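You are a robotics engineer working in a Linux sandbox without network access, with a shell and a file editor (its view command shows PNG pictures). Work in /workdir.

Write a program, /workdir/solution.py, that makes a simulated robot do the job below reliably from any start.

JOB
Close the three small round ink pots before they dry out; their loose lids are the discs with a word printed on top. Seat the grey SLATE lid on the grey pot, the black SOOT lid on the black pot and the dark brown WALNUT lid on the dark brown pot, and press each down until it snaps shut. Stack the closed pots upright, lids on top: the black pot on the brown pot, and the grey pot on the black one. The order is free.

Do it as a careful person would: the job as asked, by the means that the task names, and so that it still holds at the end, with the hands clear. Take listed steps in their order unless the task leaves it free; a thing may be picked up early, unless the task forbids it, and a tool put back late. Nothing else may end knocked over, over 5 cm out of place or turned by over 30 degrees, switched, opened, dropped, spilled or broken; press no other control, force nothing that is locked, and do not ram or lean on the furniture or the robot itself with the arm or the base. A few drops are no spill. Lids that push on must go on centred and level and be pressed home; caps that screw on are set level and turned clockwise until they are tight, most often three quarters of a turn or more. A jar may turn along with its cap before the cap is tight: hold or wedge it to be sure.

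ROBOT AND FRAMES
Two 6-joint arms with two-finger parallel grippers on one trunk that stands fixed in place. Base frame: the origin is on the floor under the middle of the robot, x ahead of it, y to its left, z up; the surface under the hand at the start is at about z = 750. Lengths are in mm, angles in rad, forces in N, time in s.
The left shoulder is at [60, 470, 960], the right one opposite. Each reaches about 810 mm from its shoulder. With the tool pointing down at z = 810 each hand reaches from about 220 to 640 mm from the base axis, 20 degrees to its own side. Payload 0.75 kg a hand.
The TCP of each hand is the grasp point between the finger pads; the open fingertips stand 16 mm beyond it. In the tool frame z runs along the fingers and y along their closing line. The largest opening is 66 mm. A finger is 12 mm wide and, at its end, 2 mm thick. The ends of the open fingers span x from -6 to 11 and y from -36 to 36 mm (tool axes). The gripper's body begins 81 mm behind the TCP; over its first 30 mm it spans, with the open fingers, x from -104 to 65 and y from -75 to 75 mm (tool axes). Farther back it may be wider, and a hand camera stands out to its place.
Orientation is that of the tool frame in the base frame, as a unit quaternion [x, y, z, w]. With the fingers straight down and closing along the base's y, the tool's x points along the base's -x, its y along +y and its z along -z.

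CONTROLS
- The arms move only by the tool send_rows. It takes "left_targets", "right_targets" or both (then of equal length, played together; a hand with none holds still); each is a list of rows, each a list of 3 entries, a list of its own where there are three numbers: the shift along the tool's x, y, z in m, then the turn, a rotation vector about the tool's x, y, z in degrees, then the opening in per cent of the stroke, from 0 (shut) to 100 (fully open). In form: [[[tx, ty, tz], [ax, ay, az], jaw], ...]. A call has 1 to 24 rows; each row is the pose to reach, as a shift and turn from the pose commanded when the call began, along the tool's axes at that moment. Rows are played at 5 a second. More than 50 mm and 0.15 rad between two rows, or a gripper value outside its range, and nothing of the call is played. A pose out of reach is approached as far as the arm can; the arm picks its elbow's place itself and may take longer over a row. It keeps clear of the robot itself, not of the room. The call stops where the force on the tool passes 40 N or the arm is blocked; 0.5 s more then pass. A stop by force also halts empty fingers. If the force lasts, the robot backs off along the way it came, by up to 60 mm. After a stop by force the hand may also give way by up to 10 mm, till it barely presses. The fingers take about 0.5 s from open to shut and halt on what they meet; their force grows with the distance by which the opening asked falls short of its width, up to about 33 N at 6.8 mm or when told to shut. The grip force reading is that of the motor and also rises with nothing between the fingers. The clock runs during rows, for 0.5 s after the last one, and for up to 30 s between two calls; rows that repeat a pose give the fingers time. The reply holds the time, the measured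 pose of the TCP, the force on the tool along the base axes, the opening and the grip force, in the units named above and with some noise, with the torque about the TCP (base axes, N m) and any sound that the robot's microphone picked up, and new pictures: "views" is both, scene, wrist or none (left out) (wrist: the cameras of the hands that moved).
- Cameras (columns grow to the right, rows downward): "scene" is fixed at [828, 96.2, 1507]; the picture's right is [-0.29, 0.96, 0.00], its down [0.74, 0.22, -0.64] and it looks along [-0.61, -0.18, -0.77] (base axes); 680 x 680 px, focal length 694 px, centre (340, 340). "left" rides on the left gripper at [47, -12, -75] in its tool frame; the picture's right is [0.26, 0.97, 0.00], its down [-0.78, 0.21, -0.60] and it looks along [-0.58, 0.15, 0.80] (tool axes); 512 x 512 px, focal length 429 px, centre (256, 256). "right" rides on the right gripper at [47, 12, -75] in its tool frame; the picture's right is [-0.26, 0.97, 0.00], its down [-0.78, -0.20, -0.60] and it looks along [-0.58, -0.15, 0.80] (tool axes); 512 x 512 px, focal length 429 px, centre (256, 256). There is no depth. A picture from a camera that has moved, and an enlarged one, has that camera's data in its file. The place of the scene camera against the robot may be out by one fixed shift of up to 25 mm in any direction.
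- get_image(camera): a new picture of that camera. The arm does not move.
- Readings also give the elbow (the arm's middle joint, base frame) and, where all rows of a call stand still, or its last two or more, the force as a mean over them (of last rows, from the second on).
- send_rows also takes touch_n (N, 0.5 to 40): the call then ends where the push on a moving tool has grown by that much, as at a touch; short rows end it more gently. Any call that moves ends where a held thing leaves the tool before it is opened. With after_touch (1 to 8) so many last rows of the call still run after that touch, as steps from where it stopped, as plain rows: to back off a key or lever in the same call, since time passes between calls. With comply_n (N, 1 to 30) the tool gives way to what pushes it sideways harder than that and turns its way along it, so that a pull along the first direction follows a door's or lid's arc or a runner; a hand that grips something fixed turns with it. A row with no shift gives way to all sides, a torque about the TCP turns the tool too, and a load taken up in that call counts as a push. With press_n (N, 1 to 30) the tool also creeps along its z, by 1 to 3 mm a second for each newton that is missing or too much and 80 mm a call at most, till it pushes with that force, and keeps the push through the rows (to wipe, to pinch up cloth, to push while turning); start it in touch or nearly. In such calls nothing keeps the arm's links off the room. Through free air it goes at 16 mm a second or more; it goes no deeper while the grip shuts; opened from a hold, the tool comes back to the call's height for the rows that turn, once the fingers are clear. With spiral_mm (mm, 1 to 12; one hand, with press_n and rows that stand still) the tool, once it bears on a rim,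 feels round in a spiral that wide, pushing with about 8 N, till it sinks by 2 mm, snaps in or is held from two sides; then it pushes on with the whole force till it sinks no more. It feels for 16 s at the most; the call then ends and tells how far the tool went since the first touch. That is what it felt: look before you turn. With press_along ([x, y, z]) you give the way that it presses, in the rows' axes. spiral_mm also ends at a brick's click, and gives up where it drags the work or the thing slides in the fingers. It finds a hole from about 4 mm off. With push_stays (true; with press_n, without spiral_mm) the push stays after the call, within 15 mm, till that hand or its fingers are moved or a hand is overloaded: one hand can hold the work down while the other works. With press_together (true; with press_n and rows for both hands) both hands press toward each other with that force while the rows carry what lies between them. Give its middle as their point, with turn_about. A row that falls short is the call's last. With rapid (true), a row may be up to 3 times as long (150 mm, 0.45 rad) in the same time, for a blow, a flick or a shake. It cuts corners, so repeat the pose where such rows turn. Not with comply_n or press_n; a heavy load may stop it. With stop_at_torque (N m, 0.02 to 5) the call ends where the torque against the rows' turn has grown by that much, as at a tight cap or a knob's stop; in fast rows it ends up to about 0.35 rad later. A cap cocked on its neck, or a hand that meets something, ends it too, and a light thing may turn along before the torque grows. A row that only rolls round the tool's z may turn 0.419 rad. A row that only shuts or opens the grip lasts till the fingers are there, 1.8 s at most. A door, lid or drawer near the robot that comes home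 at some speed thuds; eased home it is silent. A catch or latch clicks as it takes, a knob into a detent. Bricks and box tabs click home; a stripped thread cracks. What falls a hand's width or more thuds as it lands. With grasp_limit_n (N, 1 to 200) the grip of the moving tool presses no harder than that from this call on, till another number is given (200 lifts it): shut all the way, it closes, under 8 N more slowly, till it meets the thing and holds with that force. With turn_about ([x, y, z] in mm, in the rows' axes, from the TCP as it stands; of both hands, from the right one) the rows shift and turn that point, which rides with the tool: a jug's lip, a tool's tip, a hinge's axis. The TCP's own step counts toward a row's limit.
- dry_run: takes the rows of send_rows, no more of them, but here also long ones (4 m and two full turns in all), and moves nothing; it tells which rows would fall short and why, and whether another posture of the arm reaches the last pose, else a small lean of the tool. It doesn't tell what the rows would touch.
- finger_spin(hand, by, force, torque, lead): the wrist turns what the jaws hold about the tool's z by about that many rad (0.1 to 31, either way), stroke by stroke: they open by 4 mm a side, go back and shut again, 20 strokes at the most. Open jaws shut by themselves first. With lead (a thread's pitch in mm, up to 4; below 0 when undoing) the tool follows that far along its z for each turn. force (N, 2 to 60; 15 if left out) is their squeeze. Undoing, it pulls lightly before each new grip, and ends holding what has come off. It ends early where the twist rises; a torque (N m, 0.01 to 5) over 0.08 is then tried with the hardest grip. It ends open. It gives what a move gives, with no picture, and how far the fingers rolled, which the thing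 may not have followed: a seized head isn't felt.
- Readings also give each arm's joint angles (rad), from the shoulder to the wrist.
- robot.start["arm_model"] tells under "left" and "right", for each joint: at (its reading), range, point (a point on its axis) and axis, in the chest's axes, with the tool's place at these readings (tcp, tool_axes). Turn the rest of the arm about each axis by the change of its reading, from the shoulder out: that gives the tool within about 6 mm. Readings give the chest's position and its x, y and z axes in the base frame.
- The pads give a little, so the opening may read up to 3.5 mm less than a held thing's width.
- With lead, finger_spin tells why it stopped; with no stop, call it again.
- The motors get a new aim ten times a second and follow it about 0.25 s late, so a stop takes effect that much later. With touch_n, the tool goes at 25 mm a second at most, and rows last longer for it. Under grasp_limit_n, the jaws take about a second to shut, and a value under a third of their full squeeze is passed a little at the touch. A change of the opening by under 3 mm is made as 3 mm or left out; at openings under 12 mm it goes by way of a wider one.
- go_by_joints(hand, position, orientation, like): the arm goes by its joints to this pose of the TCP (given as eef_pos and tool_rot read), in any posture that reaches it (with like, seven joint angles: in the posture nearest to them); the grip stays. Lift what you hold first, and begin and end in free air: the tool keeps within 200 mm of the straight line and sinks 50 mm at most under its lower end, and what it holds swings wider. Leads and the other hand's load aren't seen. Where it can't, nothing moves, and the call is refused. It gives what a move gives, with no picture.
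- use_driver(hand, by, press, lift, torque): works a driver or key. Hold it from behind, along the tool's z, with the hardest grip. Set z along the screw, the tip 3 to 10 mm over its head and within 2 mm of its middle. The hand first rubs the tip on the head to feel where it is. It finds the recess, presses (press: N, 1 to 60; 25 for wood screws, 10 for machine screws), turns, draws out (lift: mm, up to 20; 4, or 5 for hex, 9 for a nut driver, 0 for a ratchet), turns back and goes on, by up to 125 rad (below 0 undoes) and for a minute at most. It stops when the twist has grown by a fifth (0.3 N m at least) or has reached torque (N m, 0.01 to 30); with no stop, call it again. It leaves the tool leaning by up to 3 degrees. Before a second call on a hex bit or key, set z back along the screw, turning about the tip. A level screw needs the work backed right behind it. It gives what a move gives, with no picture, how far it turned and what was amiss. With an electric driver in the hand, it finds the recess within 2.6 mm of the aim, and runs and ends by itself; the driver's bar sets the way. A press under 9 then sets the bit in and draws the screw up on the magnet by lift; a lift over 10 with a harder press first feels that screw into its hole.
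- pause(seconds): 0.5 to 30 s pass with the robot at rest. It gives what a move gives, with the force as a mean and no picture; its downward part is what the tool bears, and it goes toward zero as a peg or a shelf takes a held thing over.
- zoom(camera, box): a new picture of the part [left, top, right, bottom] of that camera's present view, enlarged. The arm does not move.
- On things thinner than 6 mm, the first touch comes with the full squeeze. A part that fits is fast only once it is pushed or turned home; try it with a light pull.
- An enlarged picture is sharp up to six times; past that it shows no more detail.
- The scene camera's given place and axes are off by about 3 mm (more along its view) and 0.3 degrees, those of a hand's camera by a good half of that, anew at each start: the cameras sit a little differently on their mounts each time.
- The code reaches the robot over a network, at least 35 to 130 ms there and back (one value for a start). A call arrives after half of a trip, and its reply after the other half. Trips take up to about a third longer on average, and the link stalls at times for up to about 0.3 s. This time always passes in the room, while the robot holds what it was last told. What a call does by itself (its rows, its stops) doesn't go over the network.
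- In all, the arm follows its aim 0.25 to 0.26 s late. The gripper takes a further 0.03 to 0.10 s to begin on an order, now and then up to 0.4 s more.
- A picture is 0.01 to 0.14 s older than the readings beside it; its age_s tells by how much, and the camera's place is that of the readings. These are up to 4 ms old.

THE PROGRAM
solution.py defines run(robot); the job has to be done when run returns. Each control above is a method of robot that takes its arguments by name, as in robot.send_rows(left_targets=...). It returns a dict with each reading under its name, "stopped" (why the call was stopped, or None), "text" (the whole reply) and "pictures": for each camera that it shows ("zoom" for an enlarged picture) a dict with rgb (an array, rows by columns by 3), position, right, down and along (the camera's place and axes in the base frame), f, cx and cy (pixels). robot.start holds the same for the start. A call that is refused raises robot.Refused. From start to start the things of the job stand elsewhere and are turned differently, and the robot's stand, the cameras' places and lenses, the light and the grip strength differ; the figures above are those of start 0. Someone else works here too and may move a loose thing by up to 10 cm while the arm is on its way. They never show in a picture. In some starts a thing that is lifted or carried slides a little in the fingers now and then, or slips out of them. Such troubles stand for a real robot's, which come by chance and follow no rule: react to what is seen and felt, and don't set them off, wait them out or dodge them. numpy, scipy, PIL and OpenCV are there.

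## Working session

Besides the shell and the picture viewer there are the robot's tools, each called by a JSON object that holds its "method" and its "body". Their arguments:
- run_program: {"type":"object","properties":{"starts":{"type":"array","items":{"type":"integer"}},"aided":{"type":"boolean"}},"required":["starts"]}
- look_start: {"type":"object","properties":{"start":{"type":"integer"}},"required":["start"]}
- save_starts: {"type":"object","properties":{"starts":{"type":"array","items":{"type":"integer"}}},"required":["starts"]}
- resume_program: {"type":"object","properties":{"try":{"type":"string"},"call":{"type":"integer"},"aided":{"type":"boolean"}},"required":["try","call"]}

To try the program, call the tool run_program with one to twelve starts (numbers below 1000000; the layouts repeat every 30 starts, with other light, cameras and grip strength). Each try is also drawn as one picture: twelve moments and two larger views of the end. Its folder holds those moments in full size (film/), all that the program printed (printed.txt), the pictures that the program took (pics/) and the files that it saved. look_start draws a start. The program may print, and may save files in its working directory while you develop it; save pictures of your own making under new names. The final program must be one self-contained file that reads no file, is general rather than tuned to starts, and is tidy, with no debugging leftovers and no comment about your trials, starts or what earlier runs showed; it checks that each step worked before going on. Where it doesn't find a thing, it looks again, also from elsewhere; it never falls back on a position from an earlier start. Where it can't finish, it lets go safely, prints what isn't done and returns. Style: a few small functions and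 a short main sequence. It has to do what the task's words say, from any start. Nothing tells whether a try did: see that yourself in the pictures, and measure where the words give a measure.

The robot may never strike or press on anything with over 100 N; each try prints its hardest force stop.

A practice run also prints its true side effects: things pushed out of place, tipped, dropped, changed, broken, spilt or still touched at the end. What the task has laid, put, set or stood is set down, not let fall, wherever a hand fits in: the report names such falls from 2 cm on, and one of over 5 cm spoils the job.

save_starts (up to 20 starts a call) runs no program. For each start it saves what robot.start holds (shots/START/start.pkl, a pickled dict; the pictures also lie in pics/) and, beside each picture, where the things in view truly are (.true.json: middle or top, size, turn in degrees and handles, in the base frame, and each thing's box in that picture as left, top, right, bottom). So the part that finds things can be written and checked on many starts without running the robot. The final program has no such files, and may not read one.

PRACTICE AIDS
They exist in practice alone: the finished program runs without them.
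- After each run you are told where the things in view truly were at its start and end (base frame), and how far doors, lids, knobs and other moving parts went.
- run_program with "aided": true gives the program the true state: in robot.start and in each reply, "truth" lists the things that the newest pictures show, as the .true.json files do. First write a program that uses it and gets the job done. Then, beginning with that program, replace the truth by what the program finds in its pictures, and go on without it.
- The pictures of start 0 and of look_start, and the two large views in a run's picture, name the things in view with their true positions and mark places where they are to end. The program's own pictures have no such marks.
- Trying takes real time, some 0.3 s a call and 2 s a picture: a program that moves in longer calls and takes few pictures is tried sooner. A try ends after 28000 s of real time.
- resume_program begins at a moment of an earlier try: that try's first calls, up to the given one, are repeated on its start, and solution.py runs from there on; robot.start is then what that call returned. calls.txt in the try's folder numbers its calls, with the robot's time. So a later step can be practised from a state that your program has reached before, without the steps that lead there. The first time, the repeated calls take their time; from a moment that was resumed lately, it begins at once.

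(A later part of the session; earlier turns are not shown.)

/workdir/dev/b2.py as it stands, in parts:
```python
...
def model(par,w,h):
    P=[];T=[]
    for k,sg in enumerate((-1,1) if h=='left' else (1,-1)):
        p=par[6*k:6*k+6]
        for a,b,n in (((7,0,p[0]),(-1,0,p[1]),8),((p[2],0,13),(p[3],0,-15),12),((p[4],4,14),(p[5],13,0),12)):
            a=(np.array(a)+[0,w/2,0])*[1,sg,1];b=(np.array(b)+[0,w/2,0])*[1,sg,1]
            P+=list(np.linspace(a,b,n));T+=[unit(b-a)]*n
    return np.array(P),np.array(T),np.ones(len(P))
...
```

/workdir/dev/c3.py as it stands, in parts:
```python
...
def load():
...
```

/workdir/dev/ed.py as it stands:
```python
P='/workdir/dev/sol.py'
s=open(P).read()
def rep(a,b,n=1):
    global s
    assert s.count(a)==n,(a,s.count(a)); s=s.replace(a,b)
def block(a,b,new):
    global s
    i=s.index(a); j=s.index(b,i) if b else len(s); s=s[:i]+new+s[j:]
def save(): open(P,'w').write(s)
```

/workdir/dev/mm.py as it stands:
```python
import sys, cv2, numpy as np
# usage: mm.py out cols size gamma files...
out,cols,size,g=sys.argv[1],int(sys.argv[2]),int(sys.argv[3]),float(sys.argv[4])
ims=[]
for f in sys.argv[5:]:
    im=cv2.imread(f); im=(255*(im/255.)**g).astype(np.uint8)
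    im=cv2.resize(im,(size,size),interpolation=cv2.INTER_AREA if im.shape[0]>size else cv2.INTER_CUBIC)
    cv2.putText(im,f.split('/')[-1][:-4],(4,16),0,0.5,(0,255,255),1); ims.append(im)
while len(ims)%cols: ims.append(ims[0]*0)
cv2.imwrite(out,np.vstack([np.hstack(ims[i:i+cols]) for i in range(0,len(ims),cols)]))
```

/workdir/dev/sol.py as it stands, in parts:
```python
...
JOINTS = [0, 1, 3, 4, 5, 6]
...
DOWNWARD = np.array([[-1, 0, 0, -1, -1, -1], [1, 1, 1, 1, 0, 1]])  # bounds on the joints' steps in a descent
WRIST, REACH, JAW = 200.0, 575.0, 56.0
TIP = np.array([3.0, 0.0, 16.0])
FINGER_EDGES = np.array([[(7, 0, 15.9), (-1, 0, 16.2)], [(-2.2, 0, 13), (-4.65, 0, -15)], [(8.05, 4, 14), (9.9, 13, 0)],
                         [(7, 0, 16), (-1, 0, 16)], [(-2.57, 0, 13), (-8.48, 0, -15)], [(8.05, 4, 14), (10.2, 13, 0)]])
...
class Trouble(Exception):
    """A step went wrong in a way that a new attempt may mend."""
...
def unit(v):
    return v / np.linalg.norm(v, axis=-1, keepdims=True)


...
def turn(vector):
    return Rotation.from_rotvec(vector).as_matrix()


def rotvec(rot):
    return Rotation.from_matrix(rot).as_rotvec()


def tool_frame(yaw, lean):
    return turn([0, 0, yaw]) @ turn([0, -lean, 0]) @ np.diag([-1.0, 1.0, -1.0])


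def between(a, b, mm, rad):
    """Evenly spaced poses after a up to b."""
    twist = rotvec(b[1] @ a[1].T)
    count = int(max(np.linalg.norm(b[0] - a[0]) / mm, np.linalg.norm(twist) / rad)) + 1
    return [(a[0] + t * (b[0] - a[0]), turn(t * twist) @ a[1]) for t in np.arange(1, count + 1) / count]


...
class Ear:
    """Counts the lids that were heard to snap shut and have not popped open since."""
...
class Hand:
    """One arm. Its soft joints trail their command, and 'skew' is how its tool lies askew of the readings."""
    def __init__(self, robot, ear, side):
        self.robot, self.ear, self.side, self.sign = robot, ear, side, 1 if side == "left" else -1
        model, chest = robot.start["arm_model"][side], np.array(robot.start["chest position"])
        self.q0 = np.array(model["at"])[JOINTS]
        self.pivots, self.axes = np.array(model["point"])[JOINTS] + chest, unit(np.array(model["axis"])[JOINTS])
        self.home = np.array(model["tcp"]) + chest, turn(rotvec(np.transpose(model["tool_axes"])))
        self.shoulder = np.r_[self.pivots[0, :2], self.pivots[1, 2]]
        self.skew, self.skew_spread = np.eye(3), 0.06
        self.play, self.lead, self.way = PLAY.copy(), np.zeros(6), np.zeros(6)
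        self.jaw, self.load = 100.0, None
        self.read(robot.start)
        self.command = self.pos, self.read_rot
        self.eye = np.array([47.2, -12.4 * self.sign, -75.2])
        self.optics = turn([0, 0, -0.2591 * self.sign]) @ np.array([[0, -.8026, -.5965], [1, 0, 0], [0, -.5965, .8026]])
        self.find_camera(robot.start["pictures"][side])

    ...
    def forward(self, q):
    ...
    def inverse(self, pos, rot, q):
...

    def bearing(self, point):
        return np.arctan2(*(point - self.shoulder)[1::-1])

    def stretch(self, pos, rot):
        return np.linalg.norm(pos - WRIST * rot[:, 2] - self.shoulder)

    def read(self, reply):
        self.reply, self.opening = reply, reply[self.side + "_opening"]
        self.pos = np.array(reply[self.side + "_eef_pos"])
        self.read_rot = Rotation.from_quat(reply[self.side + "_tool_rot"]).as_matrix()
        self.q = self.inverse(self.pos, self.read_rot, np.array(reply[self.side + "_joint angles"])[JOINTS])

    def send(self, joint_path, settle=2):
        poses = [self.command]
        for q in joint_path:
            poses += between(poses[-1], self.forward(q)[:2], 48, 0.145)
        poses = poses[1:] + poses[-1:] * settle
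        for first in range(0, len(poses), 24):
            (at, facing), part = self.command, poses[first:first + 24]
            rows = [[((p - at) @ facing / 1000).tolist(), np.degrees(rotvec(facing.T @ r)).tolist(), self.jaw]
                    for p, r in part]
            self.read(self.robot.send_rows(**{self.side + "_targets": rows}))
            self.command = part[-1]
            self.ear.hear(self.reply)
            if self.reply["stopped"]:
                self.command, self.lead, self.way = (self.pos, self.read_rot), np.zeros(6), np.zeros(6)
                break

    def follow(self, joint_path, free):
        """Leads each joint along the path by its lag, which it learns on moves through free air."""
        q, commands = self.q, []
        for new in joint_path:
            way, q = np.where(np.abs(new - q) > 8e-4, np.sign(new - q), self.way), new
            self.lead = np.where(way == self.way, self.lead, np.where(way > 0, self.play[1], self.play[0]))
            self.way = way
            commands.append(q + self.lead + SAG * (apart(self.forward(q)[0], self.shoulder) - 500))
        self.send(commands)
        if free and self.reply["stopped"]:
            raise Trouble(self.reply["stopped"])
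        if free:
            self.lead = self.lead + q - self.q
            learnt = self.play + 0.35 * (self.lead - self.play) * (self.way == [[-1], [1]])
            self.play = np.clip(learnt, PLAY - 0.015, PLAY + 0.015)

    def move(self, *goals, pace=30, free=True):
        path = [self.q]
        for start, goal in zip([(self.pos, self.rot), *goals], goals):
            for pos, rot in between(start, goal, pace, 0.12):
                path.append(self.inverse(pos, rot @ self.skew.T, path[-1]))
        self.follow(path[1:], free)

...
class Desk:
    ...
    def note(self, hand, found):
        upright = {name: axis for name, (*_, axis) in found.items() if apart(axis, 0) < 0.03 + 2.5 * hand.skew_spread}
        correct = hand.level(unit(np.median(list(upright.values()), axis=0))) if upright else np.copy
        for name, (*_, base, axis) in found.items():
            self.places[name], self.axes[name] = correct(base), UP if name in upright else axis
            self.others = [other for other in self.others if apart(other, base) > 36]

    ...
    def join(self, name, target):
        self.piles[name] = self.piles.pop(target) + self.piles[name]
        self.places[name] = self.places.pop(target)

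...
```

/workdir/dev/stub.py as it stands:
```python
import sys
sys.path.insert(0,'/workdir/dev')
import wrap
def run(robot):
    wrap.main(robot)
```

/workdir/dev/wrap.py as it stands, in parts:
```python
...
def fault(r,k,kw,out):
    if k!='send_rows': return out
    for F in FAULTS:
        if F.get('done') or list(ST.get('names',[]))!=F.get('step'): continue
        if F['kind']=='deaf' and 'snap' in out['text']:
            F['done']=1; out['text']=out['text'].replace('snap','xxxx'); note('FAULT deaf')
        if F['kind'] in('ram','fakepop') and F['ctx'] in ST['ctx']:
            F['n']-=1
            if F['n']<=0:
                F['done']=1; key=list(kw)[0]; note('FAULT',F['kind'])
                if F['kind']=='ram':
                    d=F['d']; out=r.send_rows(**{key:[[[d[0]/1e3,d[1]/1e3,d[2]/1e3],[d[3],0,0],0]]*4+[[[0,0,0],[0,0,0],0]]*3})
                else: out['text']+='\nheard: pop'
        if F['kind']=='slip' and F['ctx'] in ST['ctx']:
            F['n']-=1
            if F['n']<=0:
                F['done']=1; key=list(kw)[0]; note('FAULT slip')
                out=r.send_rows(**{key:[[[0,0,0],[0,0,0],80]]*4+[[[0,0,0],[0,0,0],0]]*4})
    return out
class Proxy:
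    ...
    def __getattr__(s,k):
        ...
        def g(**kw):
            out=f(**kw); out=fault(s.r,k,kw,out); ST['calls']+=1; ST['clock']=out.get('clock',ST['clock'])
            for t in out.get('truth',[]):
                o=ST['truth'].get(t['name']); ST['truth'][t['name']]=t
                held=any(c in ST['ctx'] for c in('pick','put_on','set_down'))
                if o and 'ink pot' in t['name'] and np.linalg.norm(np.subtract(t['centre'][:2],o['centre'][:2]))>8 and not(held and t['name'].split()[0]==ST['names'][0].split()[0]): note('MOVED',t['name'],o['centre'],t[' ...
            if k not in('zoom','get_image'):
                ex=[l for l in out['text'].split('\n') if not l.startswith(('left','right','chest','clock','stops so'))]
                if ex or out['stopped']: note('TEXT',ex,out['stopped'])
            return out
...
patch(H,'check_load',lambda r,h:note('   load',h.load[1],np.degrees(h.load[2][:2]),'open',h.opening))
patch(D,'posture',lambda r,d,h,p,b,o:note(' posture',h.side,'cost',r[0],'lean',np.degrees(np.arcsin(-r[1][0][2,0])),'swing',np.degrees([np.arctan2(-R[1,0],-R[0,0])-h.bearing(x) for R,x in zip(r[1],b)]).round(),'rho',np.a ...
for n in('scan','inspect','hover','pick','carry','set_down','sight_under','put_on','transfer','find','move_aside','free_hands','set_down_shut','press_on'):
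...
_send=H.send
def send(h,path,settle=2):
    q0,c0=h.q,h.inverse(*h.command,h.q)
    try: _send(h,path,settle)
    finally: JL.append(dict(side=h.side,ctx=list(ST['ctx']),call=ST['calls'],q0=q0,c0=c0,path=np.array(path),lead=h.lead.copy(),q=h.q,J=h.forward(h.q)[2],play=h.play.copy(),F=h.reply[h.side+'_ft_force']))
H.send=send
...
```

View /tmp/a.png

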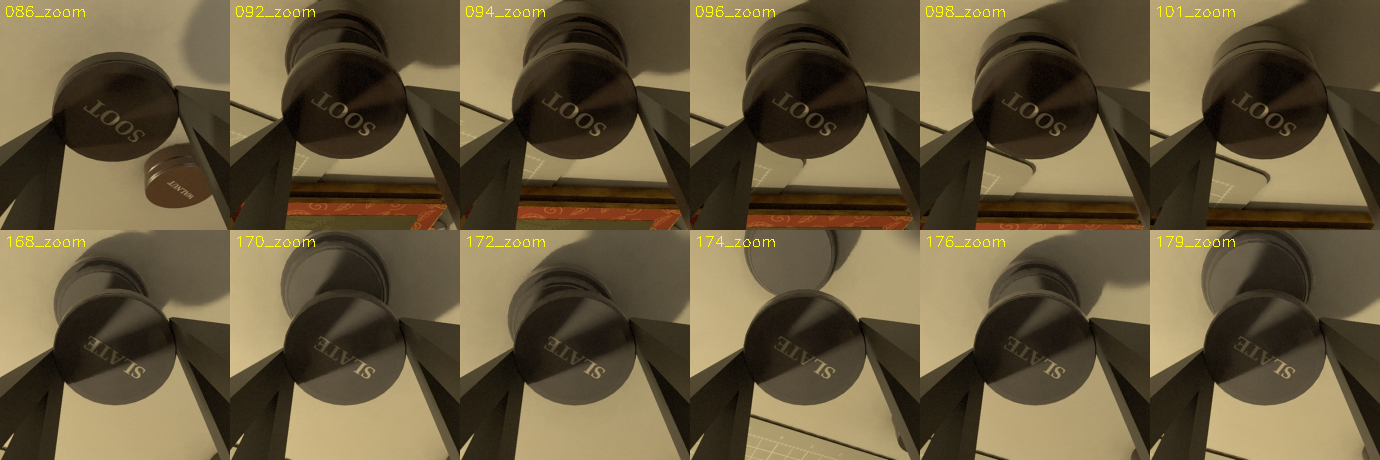

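```bash
cd /workdir && python3 - <<'E'
import json,glob,numpy as np,sys
sys.path.insert(0,'dev'); import sol
np.set_printoptions(precision=1,suppress=True)
opt=sol.turn([0,0,0.2591])@np.array([[0,-.8026,-.5965],[1,0,0],[0,-.5965,.8026]]); eye=np.array([47.2,12.4,-75.2])
for f in sorted(glob.glob('runs/040_start314/pics/*_zoom.json')):
    n=int(f.split('/')[-1][:3])
    if 82<=n<=126 or 148<=n<=183:
        d=json.load(open(f)); A=np.array([d['right'],d['down'],d['along']]).T; R=A@opt.T
        print(n,np.array(d['position'])-R@eye,np.degrees(sol.rotvec(R@np.diag([-1.,1,-1]))),end=' |\n' if n%3==0 else ' | ')
E
python3 dev/mm.py /tmp/a.png 5 260 0.7 $(for n in 101 103 105 107 110 112 116 119 121 126; do echo runs/040_start314/pics/${n}_zoom.png; done)
```

```text
82 [362.6  -2.5 767.4] [  7.2 -11.   57. ] | 86 [361.   -3.6 798. ] [  6.5 -10.8  57.4] | 92 [495.4 -18.3 802.6] [  6.9 -11.3  45.9] | 94 [496.7 -20.5 800. ] [  6.  -11.2  46. ] | 96 [494.1 -18.9 795.6] [  6.2 -10.8  45.6] |
98 [493.6 -19.1 790.9] [  6.1 -10.6  46. ] | 101 [493.5 -21.6 785.3] [  5.5 -10.3  46.1] | 103 [494.3 -18.4 803.4] [ 4.2 -6.  45.4] | 105 [507.8  -6.2 801.3] [  6.2 -10.8  45.9] |
107 [502.  -12.5 783.5] [ 5.4 -8.8 45.9] | 110 [497.1 -17.9 842.6] [ 12.9 -24.6  45.3] | 112 [493.3 -25.2 810.4] [ 14.3 -27.7  45.2] | 114 [492.  -26.2 806.2] [ 14.9 -27.8  45.2] |
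116 [491.  -26.2 802.5] [ 14.9 -27.7  45.4] | 119 [488.8 -28.7 786.6] [ 14.2 -26.6  45. ] | 121 [488.2 -28.6 782.5] [ 13.7 -26.5  45.2] | 126 [500.  -16.9 853.2] [ 15.5 -33.4  44.3] |
148 [ 382.  -171.8  906.7] [ 3.8 -3.2 40.8] | 150 [ 449.  -135.2  791.7] [ 2.  -0.5 40. ] |
152 [ 385.9 -124.3  812.7] [ 2.2 -3.7 46.7] | 154 [ 368.9 -134.3  781.4] [ 0.7  0.7 47.3] | 157 [ 364.2 -136.2  773.9] [ 0.7  2.  47.3] | 159 [ 361.9 -140.1  769.8] [ 0.4  2.7 47.7] |
161 [ 363.5 -141.4  766.5] [-0.   2.5 47.7] | 164 [ 375.1 -130.6  812.2] [ 2.1 -3.  47.3] | 168 [ 437.8 -141.8  798.1] [ 1.2  2.4 40.5] |
170 [ 446.1 -140.1  787.8] [ 1.3 -0.8 40.4] | 172 [ 437.8 -143.1  781. ] [ 1.8  0.7 40.4] | 174 [ 450.7 -136.3  816.1] [ 2.5 -3.3 40.2] |
176 [ 436.9 -148.4  802.7] [ 1.4 -0.4 40.2] | 179 [ 447.2 -140.5  789.5] [ 2.4 -3.7 40.7] | 181 [ 439.2 -143.8  781.3] [ 1.9 -2.6 40.8] | 183 [ 447.9 -138.1  798.1] [ 1.5 -1.7 40.4] |
```

View /tmp/a.png

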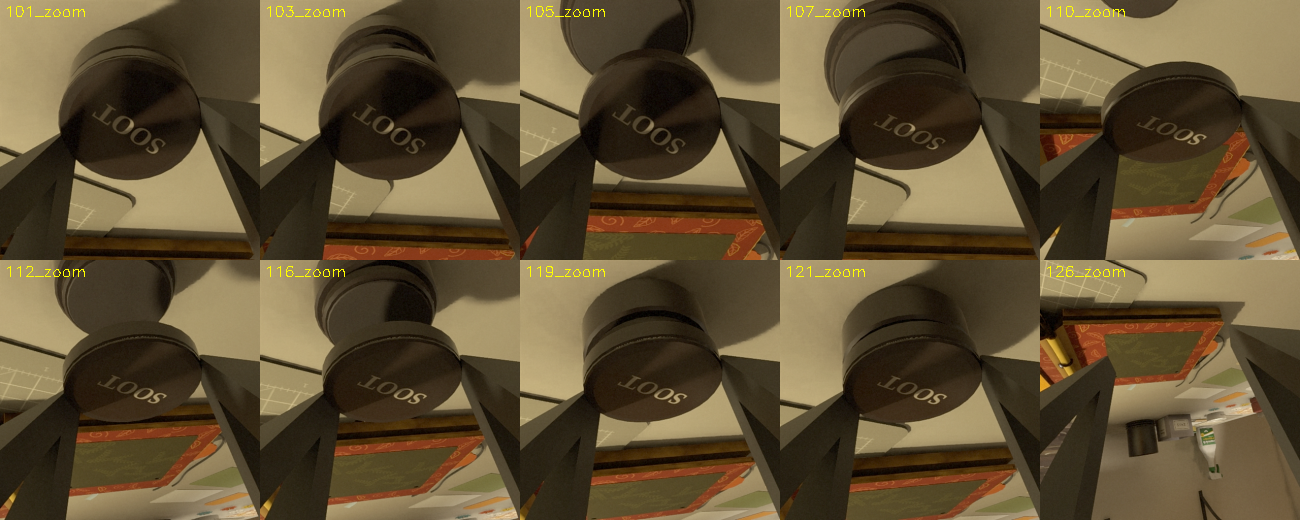

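```bash
cd /workdir && python3 - <<'E'
import glob
C=[l.split() for l in open('runs/040_start314/calls.txt')]
P=sorted({int(f.split('/')[-1][:3]) for f in glob.glob('runs/040_start314/pics/*.png')})[1:]
Z=[c for c in C if c[3]!='send_rows']
print(len(P),len(Z))
print([(p,c[0],c[1]) for p,c in zip(P,Z) if 86<=p<=126])
print([c[:2] for c in C[70:92]])
E
cat > solution.py <<'E'
def run(robot):
    print("\n".join(l for l in robot.start["text"].split("\n") if not l.startswith(("left","chest"))))
    print(robot.start.get("stopped"))
E
cat runs/040_start314/pics/101_zoom.json; echo; sed -n 1,3p runs/040_start314/printed.txt
```

```text
203 203
[(86, '71', '97.6'), (92, '76', '104.2'), (94, '78', '105.9'), (96, '80', '107.4'), (98, '82', '109.0'), (101, '84', '110.5'), (103, '86', '112.1'), (105, '88', '113.7'), (107, '90', '114.8'), (110, '92', '116.7'), (112, '94', '118.3'), (114, '96', '119.9'), (116, '98', '121.4'), (119, '100', '123.0'), (121, '102', '124.5'), (126, '106', '131.8')]
[['71', '97.6'], ['72', '99.3'], ['73', '100.8'], ['74', '102.4'], ['75', '104.2'], ['76', '104.2'], ['77', '105.9'], ['78', '105.9'], ['79', '107.4'], ['80', '107.4'], ['81', '108.9'], ['82', '109.0'], ['83', '110.5'], ['84', '110.5'], ['85', '112.0'], ['86', '112.1'], ['87', '113.7'], ['88', '113.7'], ['89', '114.7'], ['90', '114.8'], ['91', '116.6'], ['92', '116.7']]
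{"position": [443.2, -57.9, 850.0], "right": [-0.5254, 0.8483, 0.066], "down": [0.6019, 0.3157, 0.7335], "along": [0.6014, 0.4251, -0.6764], "f": 610.5, "cx": 266.0, "cy": 364.1, "age_s": 0.029}
Trouble: it is not where it was
Trouble: the slate lid does not go on
Trouble: something stands in the way
```

{"method": "resume_program", "body": {"try": "040_start314", "call": 85}}

```text
start 314: the program ran to its end; ended at 112 s after 0 calls; force stops 0; side effects: ink pot/cap is still touched; picture: runs/042_start314/film.png
truly, at the start (base frame, mm): walnut ink pot middle [383.0, 77.0, 758.0], turned -90.0 degrees; soot ink pot middle [491.0, -19.0, 759.0], turned 132.0 degrees; slate ink pot middle [432.0, -148.0, 757.0], turned -19.0 degrees; walnut ink pot lid middle [360.0, 140.0, 753.0], turned -90.0 degrees; soot ink pot lid middle [360.0, 0.0, 753.0], turned -90.0 degrees; slate ink pot lid middle [360.0, -140.0, 753.0], turned -90.0 degrees; washi tape roll middle [410.0, -260.0, 757.0], turned -90.0 degrees; journal card middle [635.0, 80.0, 766.0], turned 114.0 degrees; album tie middle [643.0, 181.0, 752.0]; chipboard card middle [595.0, 295.0, 750.0], turned -87.0 degrees; red album page middle [644.0, 63.0, 766.0], turned to 180.5 degrees (shut 0.0, open 180.0); album cover middle [642.0, 63.0, 756.0], turned to 180.5 degrees (shut 0.0, open 180.0); album tie middle [662.0, 174.0, 752.0]; album tie middle [659.0, -207.0, 753.0]; album tie middle [678.0, -230.0, 753.0]; striped album page middle [710.0, -83.0, 782.0], turned to -0.0 degrees (shut 0.0, open 180.0)
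truly, at the end (base frame, mm): walnut ink pot middle [382.0, 78.0, 758.0], turned -90.0 degrees; soot ink pot middle [491.0, -20.0, 759.0], turned 132.0 degrees; slate ink pot middle [432.0, -148.0, 757.0], turned -19.0 degrees; walnut ink pot lid middle [382.0, 78.0, 764.0], turned -93.0 degrees; soot ink pot lid middle [491.0, -18.0, 787.0], turned -97.0 degrees; journal card middle [635.0, 80.0, 766.0], turned 114.0 degrees; red album page middle [644.0, 63.0, 766.0], turned to 180.5 degrees (shut 0.0, open 180.0); album cover middle [642.0, 63.0, 756.0], turned to 180.5 degrees (shut 0.0, open 180.0); slate ink pot lid middle [360.0, -140.0, 753.0], turned -90.0 degrees; olive album page middle [707.0, -83.0, 773.0], turned to -0.0 degrees (shut 0.0, open 180.0); paper bag album middle [706.0, -80.0, 767.0], turned -66.0 degrees; striped album page middle [710.0, -83.0, 782.0], turned to -0.0 degrees (shut 0.0, open 180.0); brown album page middle [708.0, -83.0, 764.0], turned to -0.0 degrees (shut 0.0, open 180.0); lace tag middle [717.0, -72.0, 785.0], turned -44.0 degrees; album tie middle [643.0, 181.0, 752.0]; album tie middle [659.0, -207.0, 753.0]
truly, parts that move: red album page turns from 0 (shut) to 180 (open) degrees: 180.5 at the start, 180.5 to 180.5 on the way, 180.5 at the end; album cover turns from 0 (shut) to 180 (open) degrees: 180.5 at the start, 180.5 to 180.5 on the way, 180.5 at the end; striped album page turns from 0 (shut) to 180 (open) degrees: -0 at the start, -0 to -0 on the way, -0 at the end; olive album page turns from 0 (shut) to 180 (open) degrees: -0 at the start, -0 to -0 on the way, -0 at the end; brown album page turns from 0 (shut) to 180 (open) degrees: -0 at the start, -0 to -0 on the way, -0 at the end
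clock: 112.0
right_eef_pos: [493.9, -18.8, 803.3]
right_tool_rot: [-0.385, 0.921, 0.036, 0.051]
right_ft_force: [-20.9, -20.5, 2.2]
right_mean force: [-19.17, -19.84, 1.66]
right_moment: [0.23, -0.32, 0.02]
right_opening: 42.7
right_finger_force: 27.3
right_joint angles: [0.796, 1.211, 0.0, 0.386, 0.026, 1.422, 0.0]
right_elbow: [271.0, -254.0, 1010.1]
right joints allow a turn about the tool's z of: [0.0, 0.0]
None
```

{"method": "resume_program", "body": {"try": "040_start314", "call": 89}}

```text
start 314: the program ran to its end; ended at 115 s after 0 calls; force stops 0; side effects: ink pot/cap is still touched; picture: runs/043_start314/film.png
truly, at the start (base frame, mm): walnut ink pot middle [383.0, 77.0, 758.0], turned -90.0 degrees; soot ink pot middle [491.0, -19.0, 759.0], turned 132.0 degrees; slate ink pot middle [432.0, -148.0, 757.0], turned -19.0 degrees; walnut ink pot lid middle [360.0, 140.0, 753.0], turned -90.0 degrees; soot ink pot lid middle [360.0, 0.0, 753.0], turned -90.0 degrees; slate ink pot lid middle [360.0, -140.0, 753.0], turned -90.0 degrees; washi tape roll middle [410.0, -260.0, 757.0], turned -90.0 degrees; journal card middle [635.0, 80.0, 766.0], turned 114.0 degrees; album tie middle [643.0, 181.0, 752.0]; chipboard card middle [595.0, 295.0, 750.0], turned -87.0 degrees; red album page middle [644.0, 63.0, 766.0], turned to 180.5 degrees (shut 0.0, open 180.0); album cover middle [642.0, 63.0, 756.0], turned to 180.5 degrees (shut 0.0, open 180.0); album tie middle [662.0, 174.0, 752.0]; album tie middle [659.0, -207.0, 753.0]; album tie middle [678.0, -230.0, 753.0]; striped album page middle [710.0, -83.0, 782.0], turned to -0.0 degrees (shut 0.0, open 180.0)
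truly, at the end (base frame, mm): walnut ink pot middle [382.0, 78.0, 758.0], turned -90.0 degrees; soot ink pot middle [490.0, -21.0, 759.0], turned 132.0 degrees; slate ink pot middle [432.0, -148.0, 757.0], turned -19.0 degrees; walnut ink pot lid middle [382.0, 78.0, 764.0], turned -93.0 degrees; soot ink pot lid middle [499.0, -11.0, 768.0], turned -96.0 degrees; journal card middle [635.0, 80.0, 766.0], turned 114.0 degrees; red album page middle [644.0, 63.0, 766.0], turned to 180.5 degrees (shut 0.0, open 180.0); album cover middle [642.0, 63.0, 756.0], turned to 180.5 degrees (shut 0.0, open 180.0); slate ink pot lid middle [360.0, -140.0, 753.0], turned -90.0 degrees; paper bag album middle [706.0, -80.0, 767.0], turned -66.0 degrees; olive album page middle [707.0, -83.0, 773.0], turned to -0.0 degrees (shut 0.0, open 180.0); brown album page middle [708.0, -83.0, 764.0], turned to -0.0 degrees (shut 0.0, open 180.0); striped album page middle [710.0, -83.0, 782.0], turned to -0.0 degrees (shut 0.0, open 180.0); album tie middle [643.0, 181.0, 752.0]; album tie middle [662.0, 174.0, 752.0]; album tie middle [659.0, -207.0, 753.0]
truly, parts that move: red album page turns from 0 (shut) to 180 (open) degrees: 180.5 at the start, 180.5 to 180.5 on the way, 180.5 at the end; album cover turns from 0 (shut) to 180 (open) degrees: 180.5 at the start, 180.5 to 180.5 on the way, 180.5 at the end; striped album page turns from 0 (shut) to 180 (open) degrees: -0 at the start, -0 to -0 on the way, -0 at the end; olive album page turns from 0 (shut) to 180 (open) degrees: -0 at the start, -0 to -0 on the way, -0 at the end; brown album page turns from 0 (shut) to 180 (open) degrees: -0 at the start, -0 to -0 on the way, -0 at the end
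clock: 114.7
right_eef_pos: [501.6, -12.6, 784.2]
right_tool_rot: [-0.389, 0.917, 0.046, 0.074]
right_ft_force: [19.6, 20.8, 3.7]
right_moment: [-0.34, 0.2, 0.01]
right_opening: 42.8
right_finger_force: 27.9
right_joint angles: [0.794, 1.227, 0.0, 0.424, 0.028, 1.318, -0.014]
right_elbow: [272.0, -254.2, 1005.2]
right hand out of reach, approached as far as the arm can: row 1 (row 1: joint 2 at its end (1 is at the shoulder); short by 8.0 mm and 0.035 rad)
right joints allow a turn about the tool's z of: [2.967, -2.967]
None
```

```bash
cd /workdir && cp dev/sol.py solution.py && python3 - <<'E'
import pickle,glob,numpy as np
np.set_printoptions(precision=3,suppress=True,linewidth=200)
for f in sorted(glob.glob('shots/*/start.pkl'))[:2]:
    s=pickle.load(open(f,'rb'))
    for side in ('left','right'): print(side,np.array(s['arm_model'][side]['range']).T.tolist())
for d in sorted(glob.glob('runs/03[78]_*')+glob.glob('runs/041*')):
    J=pickle.load(open(d+'/joints.pkl','rb'))
    P=np.vstack([j['path'] for j in J if len(j['path'])])
    k=max((j for j in J if len(j['path'])),key=lambda j:j['path'][:,1].max())
    print(d[5:],'min',P.min(0),'max',P.max(0),k['side'],k['ctx'][-2:])
E
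```

```text
left [[-3.05433, -1.81514, 0.0, 0.03491, -3.05433, -1.8326, -3.05433], [3.05433, 1.22173, 0.0, 3.10669, 3.05433, 2.19911, 3.05433]]
right [[-3.05433, -1.81514, 0.0, 0.03491, -3.05433, -1.8326, -3.05433], [3.05433, 1.22173, 0.0, 3.10669, 3.05433, 2.19911, 3.05433]]
left [[-3.05433, -1.81514, 0.0, 0.03491, -3.05433, -1.8326, -3.05433], [3.05433, 1.22173, 0.0, 3.10669, 3.05433, 2.19911, 3.05433]]
right [[-3.05433, -1.81514, 0.0, 0.03491, -3.05433, -1.8326, -3.05433], [3.05433, 1.22173, 0.0, 3.10669, 3.05433, 2.19911, 3.05433]]
037_start210 min [ 0.143 -0.358  0.538 -0.037  0.526 -0.049] max [1.043 1.082 2.203 0.049 1.76  0.786] left ['pick', 'lower']
037_start211 min [ 0.164 -0.358  0.637 -0.102  0.689 -0.003] max [1.15  1.044 2.21  0.008 1.804 0.931] left ['pick', 'lower']
037_start212 min [ 0.164 -0.358  0.626 -0.058  0.65  -0.003] max [1.047 1.071 2.203 0.011 1.772 0.884] left ['seat', 'press_shut']
037_start213 min [ 0.149 -0.455  0.477 -0.237  0.827 -0.073] max [1.355 1.133 2.23  0.058 1.86  1.063] right ['pick', 'lower']
037_start214 min [ 0.11  -0.395  1.01  -0.032  0.718 -0.072] max [1.255 0.905 2.239 0.079 1.764 0.983] right ['set_down', 'lower']
037_start215 min [ 0.127 -0.359  0.538 -0.072  0.68  -0.08 ] max [1.041 1.08  2.205 0.068 1.833 0.757] left ['pick', 'lower']
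037_start216 min [ 0.14  -0.377  0.634 -0.044  0.654 -0.051] max [1.136 1.036 2.218 0.055 1.791 0.897] left ['pick', 'lower']
037_start217 min [ 0.119 -0.374  0.68  -0.035  0.779 -0.085] max [0.983 1.044 2.217 0.078 1.747 0.729] left ['pick', 'lower']
037_start218 min [ 0.162 -0.358  0.631 -0.104  0.512 -0.024] max [0.997 1.076 2.203 0.015 1.804 0.941] left ['seat', 'press_shut']
037_start219 min [ 0.157 -0.363  0.577 -0.065  0.529 -0.025] max [1.051 1.049 2.234 0.028 1.819 0.824] right ['pick', 'lower']
038_start213 min [ 0.153 -0.381  0.478 -0.075  0.859 -0.061] max [1.112 1.134 2.228 0.058 1.764 0.948] right ['pick', 'lower']
038_start220 min [ 0.136 -0.372  0.688 -0.019  0.74  -1.954] max [1.041 1.061 2.249 0.508 1.777 0.756] left ['pick', 'lower']
038_start221 min [ 0.155 -0.383  0.527 -0.129  0.65  -0.011] max [1.186 1.109 2.222 0.024 1.946 1.302] right ['seat', 'press_shut']
038_start222 min [-0.698 -0.398  0.744 -0.047  0.584 -0.698] max [1.018 1.007 2.226 0.138 1.745 0.75 ] right ['set_down', 'lower']
038_start223 min [ 0.135 -0.358  0.569 -0.385  0.469 -0.123] max [0.967 1.116 2.203 0.109 1.745 0.949] left ['seat', 'press_shut']
038_start224 min [ 0.127 -0.38   0.639 -0.002  0.51  -0.063] max [1.066 1.076 2.22  0.07  1.761 0.887] right ['seat', 'press_shut']
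038_start225 min [ 0.163 -0.375  0.637 -0.071  0.75   0.002] max [1.06  1.037 2.211 0.006 1.795 0.906] left ['pick', 'lower']
038_start226 min [ 0.124 -0.358  0.727 -0.049  0.773 -0.107] max [1.05  1.042 2.209 0.092 1.761 0.93 ] right ['set_down', 'lower']
038_start227 min [ 0.143 -0.373  0.578 -0.111  0.586 -0.073] max [1.358 1.068 2.213 0.051 1.796 1.07 ] left ['pick', 'lower']
038_start228 min [ 0.119 -0.358  0.585 -0.036  0.845 -0.063] max [1.064 1.086 2.203 0.074 1.786 0.815] left ['pick', 'lower']
038_start229 min [ 0.116 -0.375  0.745 -0.037  0.755 -0.102] max [1.044 1.02  2.216 0.1   1.778 0.78 ] left ['pick', 'lower']
041_start314 min [ 0.126 -0.378  0.608 -0.004  0.5   -0.057] max [1.063 1.089 2.219 0.061 1.744 0.777] right ['seat', 'press_shut']
```

```bash
cd /workdir && grep -E "posture|TRANSFER|HOVER|fit sight " runs/041_start314/log.txt | sed -n '/soot lid soot pot/,/slate lid slate pot/p' | cut -c1-150 | head -12; python3 - <<'E'
import pickle,glob,numpy as np,sys
sys.path.insert(0,'dev'); import sol
np.set_printoptions(precision=3,suppress=True,linewidth=200)
class R: pass
r=R(); r.start=pickle.load(open(sorted(glob.glob('shots/*/start.pkl'))[0],'rb'))
h=sol.Hand(r,sol.Ear(),'right'); print(h.shoulder)
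for z in (767,790,820,900,1090):
  for lean in (0.1,0.25,0.5):
    row=[]
    for rho in (580,600,620,640,660,680):
        p=h.shoulder+np.array([rho*.7071,rho*.7071,0]); p[2]=z; rot=sol.tool_frame(np.pi/4,lean)
        s=h.stretch(p,rot)
        if 555<s<610:
            q=h.inverse(p,rot,np.array([.8,.9,.9,0,1.2,0])); row.append('s%.0f q2 %.2f q4 %.2f'%(s,q[1],q[2]))
    print(z,lean,row)
E
```

```text
  69.0 #48 =====TRANSFER soot lid soot pot
  69.0 #48  posture left cost 1.78 lean 22.92 swing [0. 0.] rho [561. 654.]
  69.0 #48  posture right cost 0.75 lean 13.75 swing [0. 0.] rho [554. 624.]
  82.8 #56  posture right cost 0.70 lean 13.75 swing [0. 0.] rho [558. 624.]
  82.8 #56 HOVER right soot pot
  87.9 #58    fit sight h18 [492.8 -21.8 748.5] d [-0.1 -0.8 -0.4] tilt [0.1 0. ] score 0.59
  87.9 #58 HOVER right soot lid
  91.0 #60    fit sight h7 [362.3  -2.9 749. ] d [ 0.2 -0.7 -1.6] tilt [0.1 0.7] score 0.70
  92.7 #62    fit sight h7 [362.4  -3.  749.1] d [ 0.  -0.7  0.1] tilt [-0.2  0.1] score 0.68
  94.5 #64    fit sight h7 [362.6  -2.8 749.1] d [ 0.4  0.2 -0. ] tilt [-0.4 -0.3] score 0.65
  96.1 #66    fit sight h7 [362.5  -3.  749.1] d [-0.  -0.1  0. ] tilt [0.  0.1] score 0.66
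  97.7 #68    fit sight h7 [362.4  -3.2 749. ] d [-0.1 -0.2 -0.1] tilt [-0.1 -0.1] score 0.67
[  60.1 -470.   960.1]
767 0.1 ['s560 q2 0.98 q4 0.98', 's580 q2 1.08 q4 0.78', 's600 q2 1.23 q4 0.47']
767 0.25 ['s571 q2 1.04 q4 0.88', 's591 q2 1.15 q4 0.64']
767 0.5 ['s564 q2 1.04 q4 0.94', 's584 q2 1.14 q4 0.73']
790 0.1 ['s561 q2 0.94 q4 0.97', 's581 q2 1.04 q4 0.77', 's601 q2 1.20 q4 0.45']
790 0.25 ['s571 q2 1.00 q4 0.88', 's591 q2 1.12 q4 0.64']
790 0.5 ['s564 q2 1.00 q4 0.94', 's584 q2 1.10 q4 0.73']
820 0.1 ['s563 q2 0.90 q4 0.95', 's583 q2 1.00 q4 0.75', 's603 q2 1.18 q4 0.39']
820 0.25 ['s573 q2 0.95 q4 0.86', 's593 q2 1.08 q4 0.61']
820 0.5 ['s565 q2 0.95 q4 0.93', 's585 q2 1.06 q4 0.72']
900 0.1 ['s577 q2 0.83 q4 0.81', 's596 q2 0.97 q4 0.55']
900 0.25 ['s567 q2 0.78 q4 0.92', 's586 q2 0.89 q4 0.71', 's605 q2 1.12 q4 0.26']
900 0.5 ['s556 q2 0.76 q4 1.01', 's576 q2 0.86 q4 0.83', 's595 q2 1.00 q4 0.56']
1090 0.1 []
1090 0.25 []
1090 0.5 ['s572 q2 0.48 q4 0.86', 's589 q2 0.60 q4 0.66', 's607 q2 0.82 q4 0.24']
```

```bash
cd /workdir && python3 - <<'E'
import sys; sys.path.insert(0,'dev')
import ed
ed.rep('''WRIST, REACH, JAW = 200.0, 575.0, 56.0
''','''WRIST, REACH, JAW = 200.0, 575.0, 56.0
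LEAST_BEND, SHOULDER_ROOM = 0.5, 0.04  # of the elbow; kept free before the shoulder's end, for pressing
''')
ed.rep('''        self.q0 = np.array(model["at"])[JOINTS]
''','''        self.q0, self.ends = np.array(model["at"])[JOINTS], np.array(model["range"])[JOINTS].T + [[0.015], [-0.015]]
''')
ed.rep('''    def bearing(self, point):''','''    def reach_for(self, pos, rot, q):
        """The joint angles for a pose, which is drawn in toward the shoulder if it is too far out."""
        for pull in range(0, 100, 2):
            angles = self.inverse(pos - pull * unit((pos - self.shoulder) * [1, 1, 0]), rot, q)
            if angles[1] < self.ends[1, 1] - SHOULDER_ROOM and angles[2] > LEAST_BEND:
                break
        return angles

    def bearing(self, point):''')
ed.rep('path.append(self.inverse(pos, rot @ self.skew.T, path[-1]))','path.append(self.reach_for(pos, rot @ self.skew.T, path[-1]))')
ed.rep('poses += between(poses[-1], self.forward(q)[:2], 48, 0.145)','poses += between(poses[-1], self.forward(np.clip(q, *self.ends))[:2], 48, 0.145)')
ed.save()
import pickle,glob,numpy as np,sol
from scipy.spatial.transform import Rotation
np.set_printoptions(precision=3,suppress=True,linewidth=200)
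class R: pass
for f in sorted(glob.glob('shots/*/start.pkl'))[:4]:
    r=R(); r.start=pickle.load(open(f,'rb'))
    h=sol.Hand(r,sol.Ear(),'right')
    for p,qt,q in (([493.9,-18.8,803.3],[-0.385,0.921,0.036,0.051],[0.796,1.211,0.386,0.026,1.422,0.0]),([501.6,-12.6,784.2],[-0.389,0.917,0.046,0.074],[0.794,1.227,0.424,0.028,1.318,-0.014])):
        rot=Rotation.from_quat(qt).as_matrix(); a=h.reach_for(np.array(p),rot,np.array([.8,1.05,.7,0,1.1,0]))
        print(h.inverse(np.array(p),rot,np.array(q))-q,a,h.forward(a)[0])
E
cat > solution.py <<'E'
import sys
sys.path.insert(0,'/workdir/dev')
import numpy as np
from scipy.spatial.transform import Rotation
np.set_printoptions(precision=1,suppress=True)
def run(robot):
    s=robot.start
    p=np.array(s["right_eef_pos"])+[-10,-10,25]; R=Rotation.from_quat(s["right_tool_rot"])
    def show(r,goal):
        print(r["clock"],np.array(r["right_eef_pos"])-goal,np.degrees((Rotation.from_quat(r["right_tool_rot"])*R.inv()).as_rotvec()),r["right_joint angles"],r["stopped"],[l for l in r["text"].split("\n") if not l.startswith(("left_","right_","chest","clock"))])
    show(robot.go_by_joints(hand="right",position=p.tolist(),orientation=s["right_tool_rot"],like=s["right_joint angles"]),p)
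    at=p
    for d in ([-20,-20,20],[0,0,-15],[0,0,15],[15,15,-10],[5,5,-10]):
        d=np.array(d,float); at=at+d
        show(robot.send_rows(right_targets=[[(d@R.as_matrix()/1000).tolist(),[0,0,0],0]]*3),at)
E
```

```text
[0.001 0.001 0.    0.001 0.    0.002] [ 0.797  1.137  0.536  0.027  1.347 -0.001] [489.741 -23.126 803.3  ]
[ 0.     0.001 -0.001  0.001  0.002  0.   ] [ 0.794  1.161  0.558  0.03   1.252 -0.016] [497.433 -16.917 784.2  ]
[0.    0.    0.001 0.001 0.    0.001] [ 0.796  1.137  0.536  0.027  1.347 -0.001] [489.74  -23.124 803.3  ]
[-0.     0.    -0.     0.001  0.001 -0.   ] [ 0.794  1.16   0.558  0.03   1.252 -0.016] [497.431 -16.916 784.2  ]
[0.    0.001 0.001 0.001 0.    0.001] [ 0.796  1.137  0.536  0.027  1.347 -0.001] [489.74  -23.125 803.3  ]
[-0.     0.001 -0.001  0.001  0.001 -0.   ] [ 0.794  1.161  0.558  0.03   1.252 -0.016] [497.432 -16.916 784.2  ]
[0.001 0.    0.001 0.001 0.    0.002] [ 0.797  1.137  0.536  0.027  1.347 -0.   ] [489.742 -23.127 803.3  ]
[ 0.     0.    -0.     0.001  0.001  0.   ] [ 0.794  1.16   0.559  0.03   1.252 -0.016] [497.434 -16.918 784.2  ]
```

{"method": "resume_program", "body": {"try": "040_start314", "call": 89}}

```text
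start 314: the program ran to its end; ended at 122 s after 6 calls; force stops 0; side effects: ink pot/cap is still touched; picture: runs/044_start314/film.png
truly, at the start (base frame, mm): walnut ink pot middle [383.0, 77.0, 758.0], turned -90.0 degrees; soot ink pot middle [491.0, -19.0, 759.0], turned 132.0 degrees; slate ink pot middle [432.0, -148.0, 757.0], turned -19.0 degrees; walnut ink pot lid middle [360.0, 140.0, 753.0], turned -90.0 degrees; soot ink pot lid middle [360.0, 0.0, 753.0], turned -90.0 degrees; slate ink pot lid middle [360.0, -140.0, 753.0], turned -90.0 degrees; washi tape roll middle [410.0, -260.0, 757.0], turned -90.0 degrees; journal card middle [635.0, 80.0, 766.0], turned 114.0 degrees; album tie middle [643.0, 181.0, 752.0]; chipboard card middle [595.0, 295.0, 750.0], turned -87.0 degrees; red album page middle [644.0, 63.0, 766.0], turned to 180.5 degrees (shut 0.0, open 180.0); album cover middle [642.0, 63.0, 756.0], turned to 180.5 degrees (shut 0.0, open 180.0); album tie middle [662.0, 174.0, 752.0]; album tie middle [659.0, -207.0, 753.0]; album tie middle [678.0, -230.0, 753.0]; striped album page middle [710.0, -83.0, 782.0], turned to -0.0 degrees (shut 0.0, open 180.0)
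truly, at the end (base frame, mm): walnut ink pot middle [382.0, 78.0, 758.0], turned -90.0 degrees; soot ink pot middle [462.0, -50.0, 759.0], turned 132.0 degrees; slate ink pot middle [432.0, -148.0, 757.0], turned -19.0 degrees; walnut ink pot lid middle [382.0, 78.0, 764.0], turned -93.0 degrees; soot ink pot lid middle [486.0, -24.0, 784.0], turned -95.0 degrees; journal card middle [635.0, 80.0, 766.0], turned 114.0 degrees; red album page middle [644.0, 63.0, 766.0], turned to 180.5 degrees (shut 0.0, open 180.0); slate ink pot lid middle [360.0, -140.0, 753.0], turned -90.0 degrees; album cover middle [642.0, 63.0, 756.0], turned to 180.5 degrees (shut 0.0, open 180.0); paper bag album middle [706.0, -80.0, 767.0], turned -66.0 degrees; olive album page middle [707.0, -83.0, 773.0], turned to -0.0 degrees (shut 0.0, open 180.0); striped album page middle [710.0, -83.0, 782.0], turned to -0.0 degrees (shut 0.0, open 180.0); brown album page middle [708.0, -83.0, 764.0], turned to -0.0 degrees (shut 0.0, open 180.0); washi tape roll middle [410.0, -260.0, 757.0], turned -90.0 degrees; album tie middle [659.0, -207.0, 753.0]; album tie middle [643.0, 181.0, 752.0]
truly, parts that move: red album page turns from 0 (shut) to 180 (open) degrees: 180.5 at the start, 180.5 to 180.5 on the way, 180.5 at the end; album cover turns from 0 (shut) to 180 (open) degrees: 180.5 at the start, 180.5 to 180.5 on the way, 180.5 at the end; striped album page turns from 0 (shut) to 180 (open) degrees: -0 at the start, -0 to -0 on the way, -0 at the end; olive album page turns from 0 (shut) to 180 (open) degrees: -0 at the start, -0 to -0 on the way, -0 at the end; brown album page turns from 0 (shut) to 180 (open) degrees: -0 at the start, -0 to -0 on the way, -0 at the end
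115.8 [ -4.4  -4.8 -26.3] [-1.6  1.6 -0.2] [0.794, 1.108, 0.0, 0.665, 0.028, 1.237, -0.014] None []
116.9 [ -4.7  -6.  -32.6] [-2.3  2.2 -0.2] [0.794, 0.941, 0.0, 0.949, 0.028, 1.136, -0.017] None ["right joints allow a turn about the tool's z of: [2.967, -2.967]"]
118.1 [ -3.2  -4.1 -21.2] [-1.5  1.4 -0.2] [0.794, 0.939, 0.0, 0.965, 0.03, 1.1, -0.017] None ["right joints allow a turn about the tool's z of: [2.967, -2.967]"]
119.2 [ -6.5  -7.3 -34.4] [-2.5  2.3 -0. ] [0.794, 0.937, 0.0, 0.96, 0.03, 1.133, -0.017] None ["right joints allow a turn about the tool's z of: [2.967, -2.967]"]
120.4 [-2.1 -2.4 -8.8] [-0.6  0.6  0.1] [0.794, 1.016, 0.0, 0.754, 0.03, 1.215, -0.017] None ["right joints allow a turn about the tool's z of: [2.967, -2.967]"]
121.5 [-2.4 -2.6 -9.4] [-0.8  0.7  0.1] [0.794, 1.073, 0.0, 0.675, 0.03, 1.237, -0.017] None ["right joints allow a turn about the tool's z of: [2.967, -2.967]"]
```

```bash
cd /workdir && python3 - <<'E'
import sys; sys.path.insert(0,'dev')
import ed
ed.rep('LEAST_BEND, SHOULDER_ROOM = 0.5, 0.04','LEAST_BEND, SHOULDER_ROOM = 0.42, 0.04')
ed.rep('return np.linalg.norm(pos - WRIST * rot[:, 2] - self.shoulder)','return np.linalg.norm(pos - WRIST * rot @ self.skew[2] - self.shoulder)')
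ed.rep('''    def send(self, joint_path, settle=2):
''','''    def resync(self):
        """Commands the present place outright, as the commanded pose is unknown after a row has fallen short."""
        self.command = pos, rot = self.forward(np.clip(self.q + self.lead, *self.ends))[:2]
        self.read(self.robot.go_by_joints(hand=self.side, position=pos.tolist(), like=self.reply[self.side + "_joint angles"],
                                          orientation=Rotation.from_matrix(rot).as_quat().tolist()))

    def send(self, joint_path, settle=2):
        """Plays a path of joint commands; returns why it ended early, or None."""
''')
ed.rep('''np.zeros(6), np.zeros(6)
                break
''','''np.zeros(6), np.zeros(6)
                return self.reply["stopped"]
            if "out of reach" in self.reply["text"]:
                self.resync()
                return "out of reach"
''')
ed.rep('''        self.send(commands)
        if free and self.reply["stopped"]:
            raise Trouble(self.reply["stopped"])
''','''        halt = self.send(commands)
        if free and halt:
            raise Trouble(halt)
''')
ed.save()
p='dev/wrap.py'; s=open(p).read()
s=s.replace("('left','right','chest','clock','stops so')","('left_','right_','left joints allow','right joints allow','chest','clock','stops so')")
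s=s.replace("    try: _send(h,path,settle)\n","    try: return _send(h,path,settle)\n")
s=s.replace("""        if F['kind']=='slip' and""","""        if F['kind']=='far' and F['ctx'] in ST['ctx']:
            F['n']-=1
            if F['n']<=0:
                F['done']=1; key=list(kw)[0]; note('FAULT far')
                out=r.send_rows(**{key:[[[-.02*i,0,0],[0,0,0],0] for i in range(1,8)]})
        if F['kind']=='slip' and""")
s=s.replace("'lean',np.degrees","'skew',np.degrees(sol.rotvec(h.skew)),'lean',np.degrees")
open(p,'w').write(s)
E
cp dev/stub.py solution.py
echo '{"314":[{"kind":"far","step":["soot lid","soot pot"],"ctx":"sight_under","n":4}]}' > dev/faults.json; grep -n "def send" -B8 -A22 dev/sol.py | head -5
```

```text
380-        self.q = self.inverse(self.pos, self.read_rot, np.array(reply[self.side + "_joint angles"])[JOINTS])
381-
382-    def resync(self):
383-        """Commands the present place outright, as the commanded pose is unknown after a row has fallen short."""
384-        self.command = pos, rot = self.forward(np.clip(self.q + self.lead, *self.ends))[:2]
```

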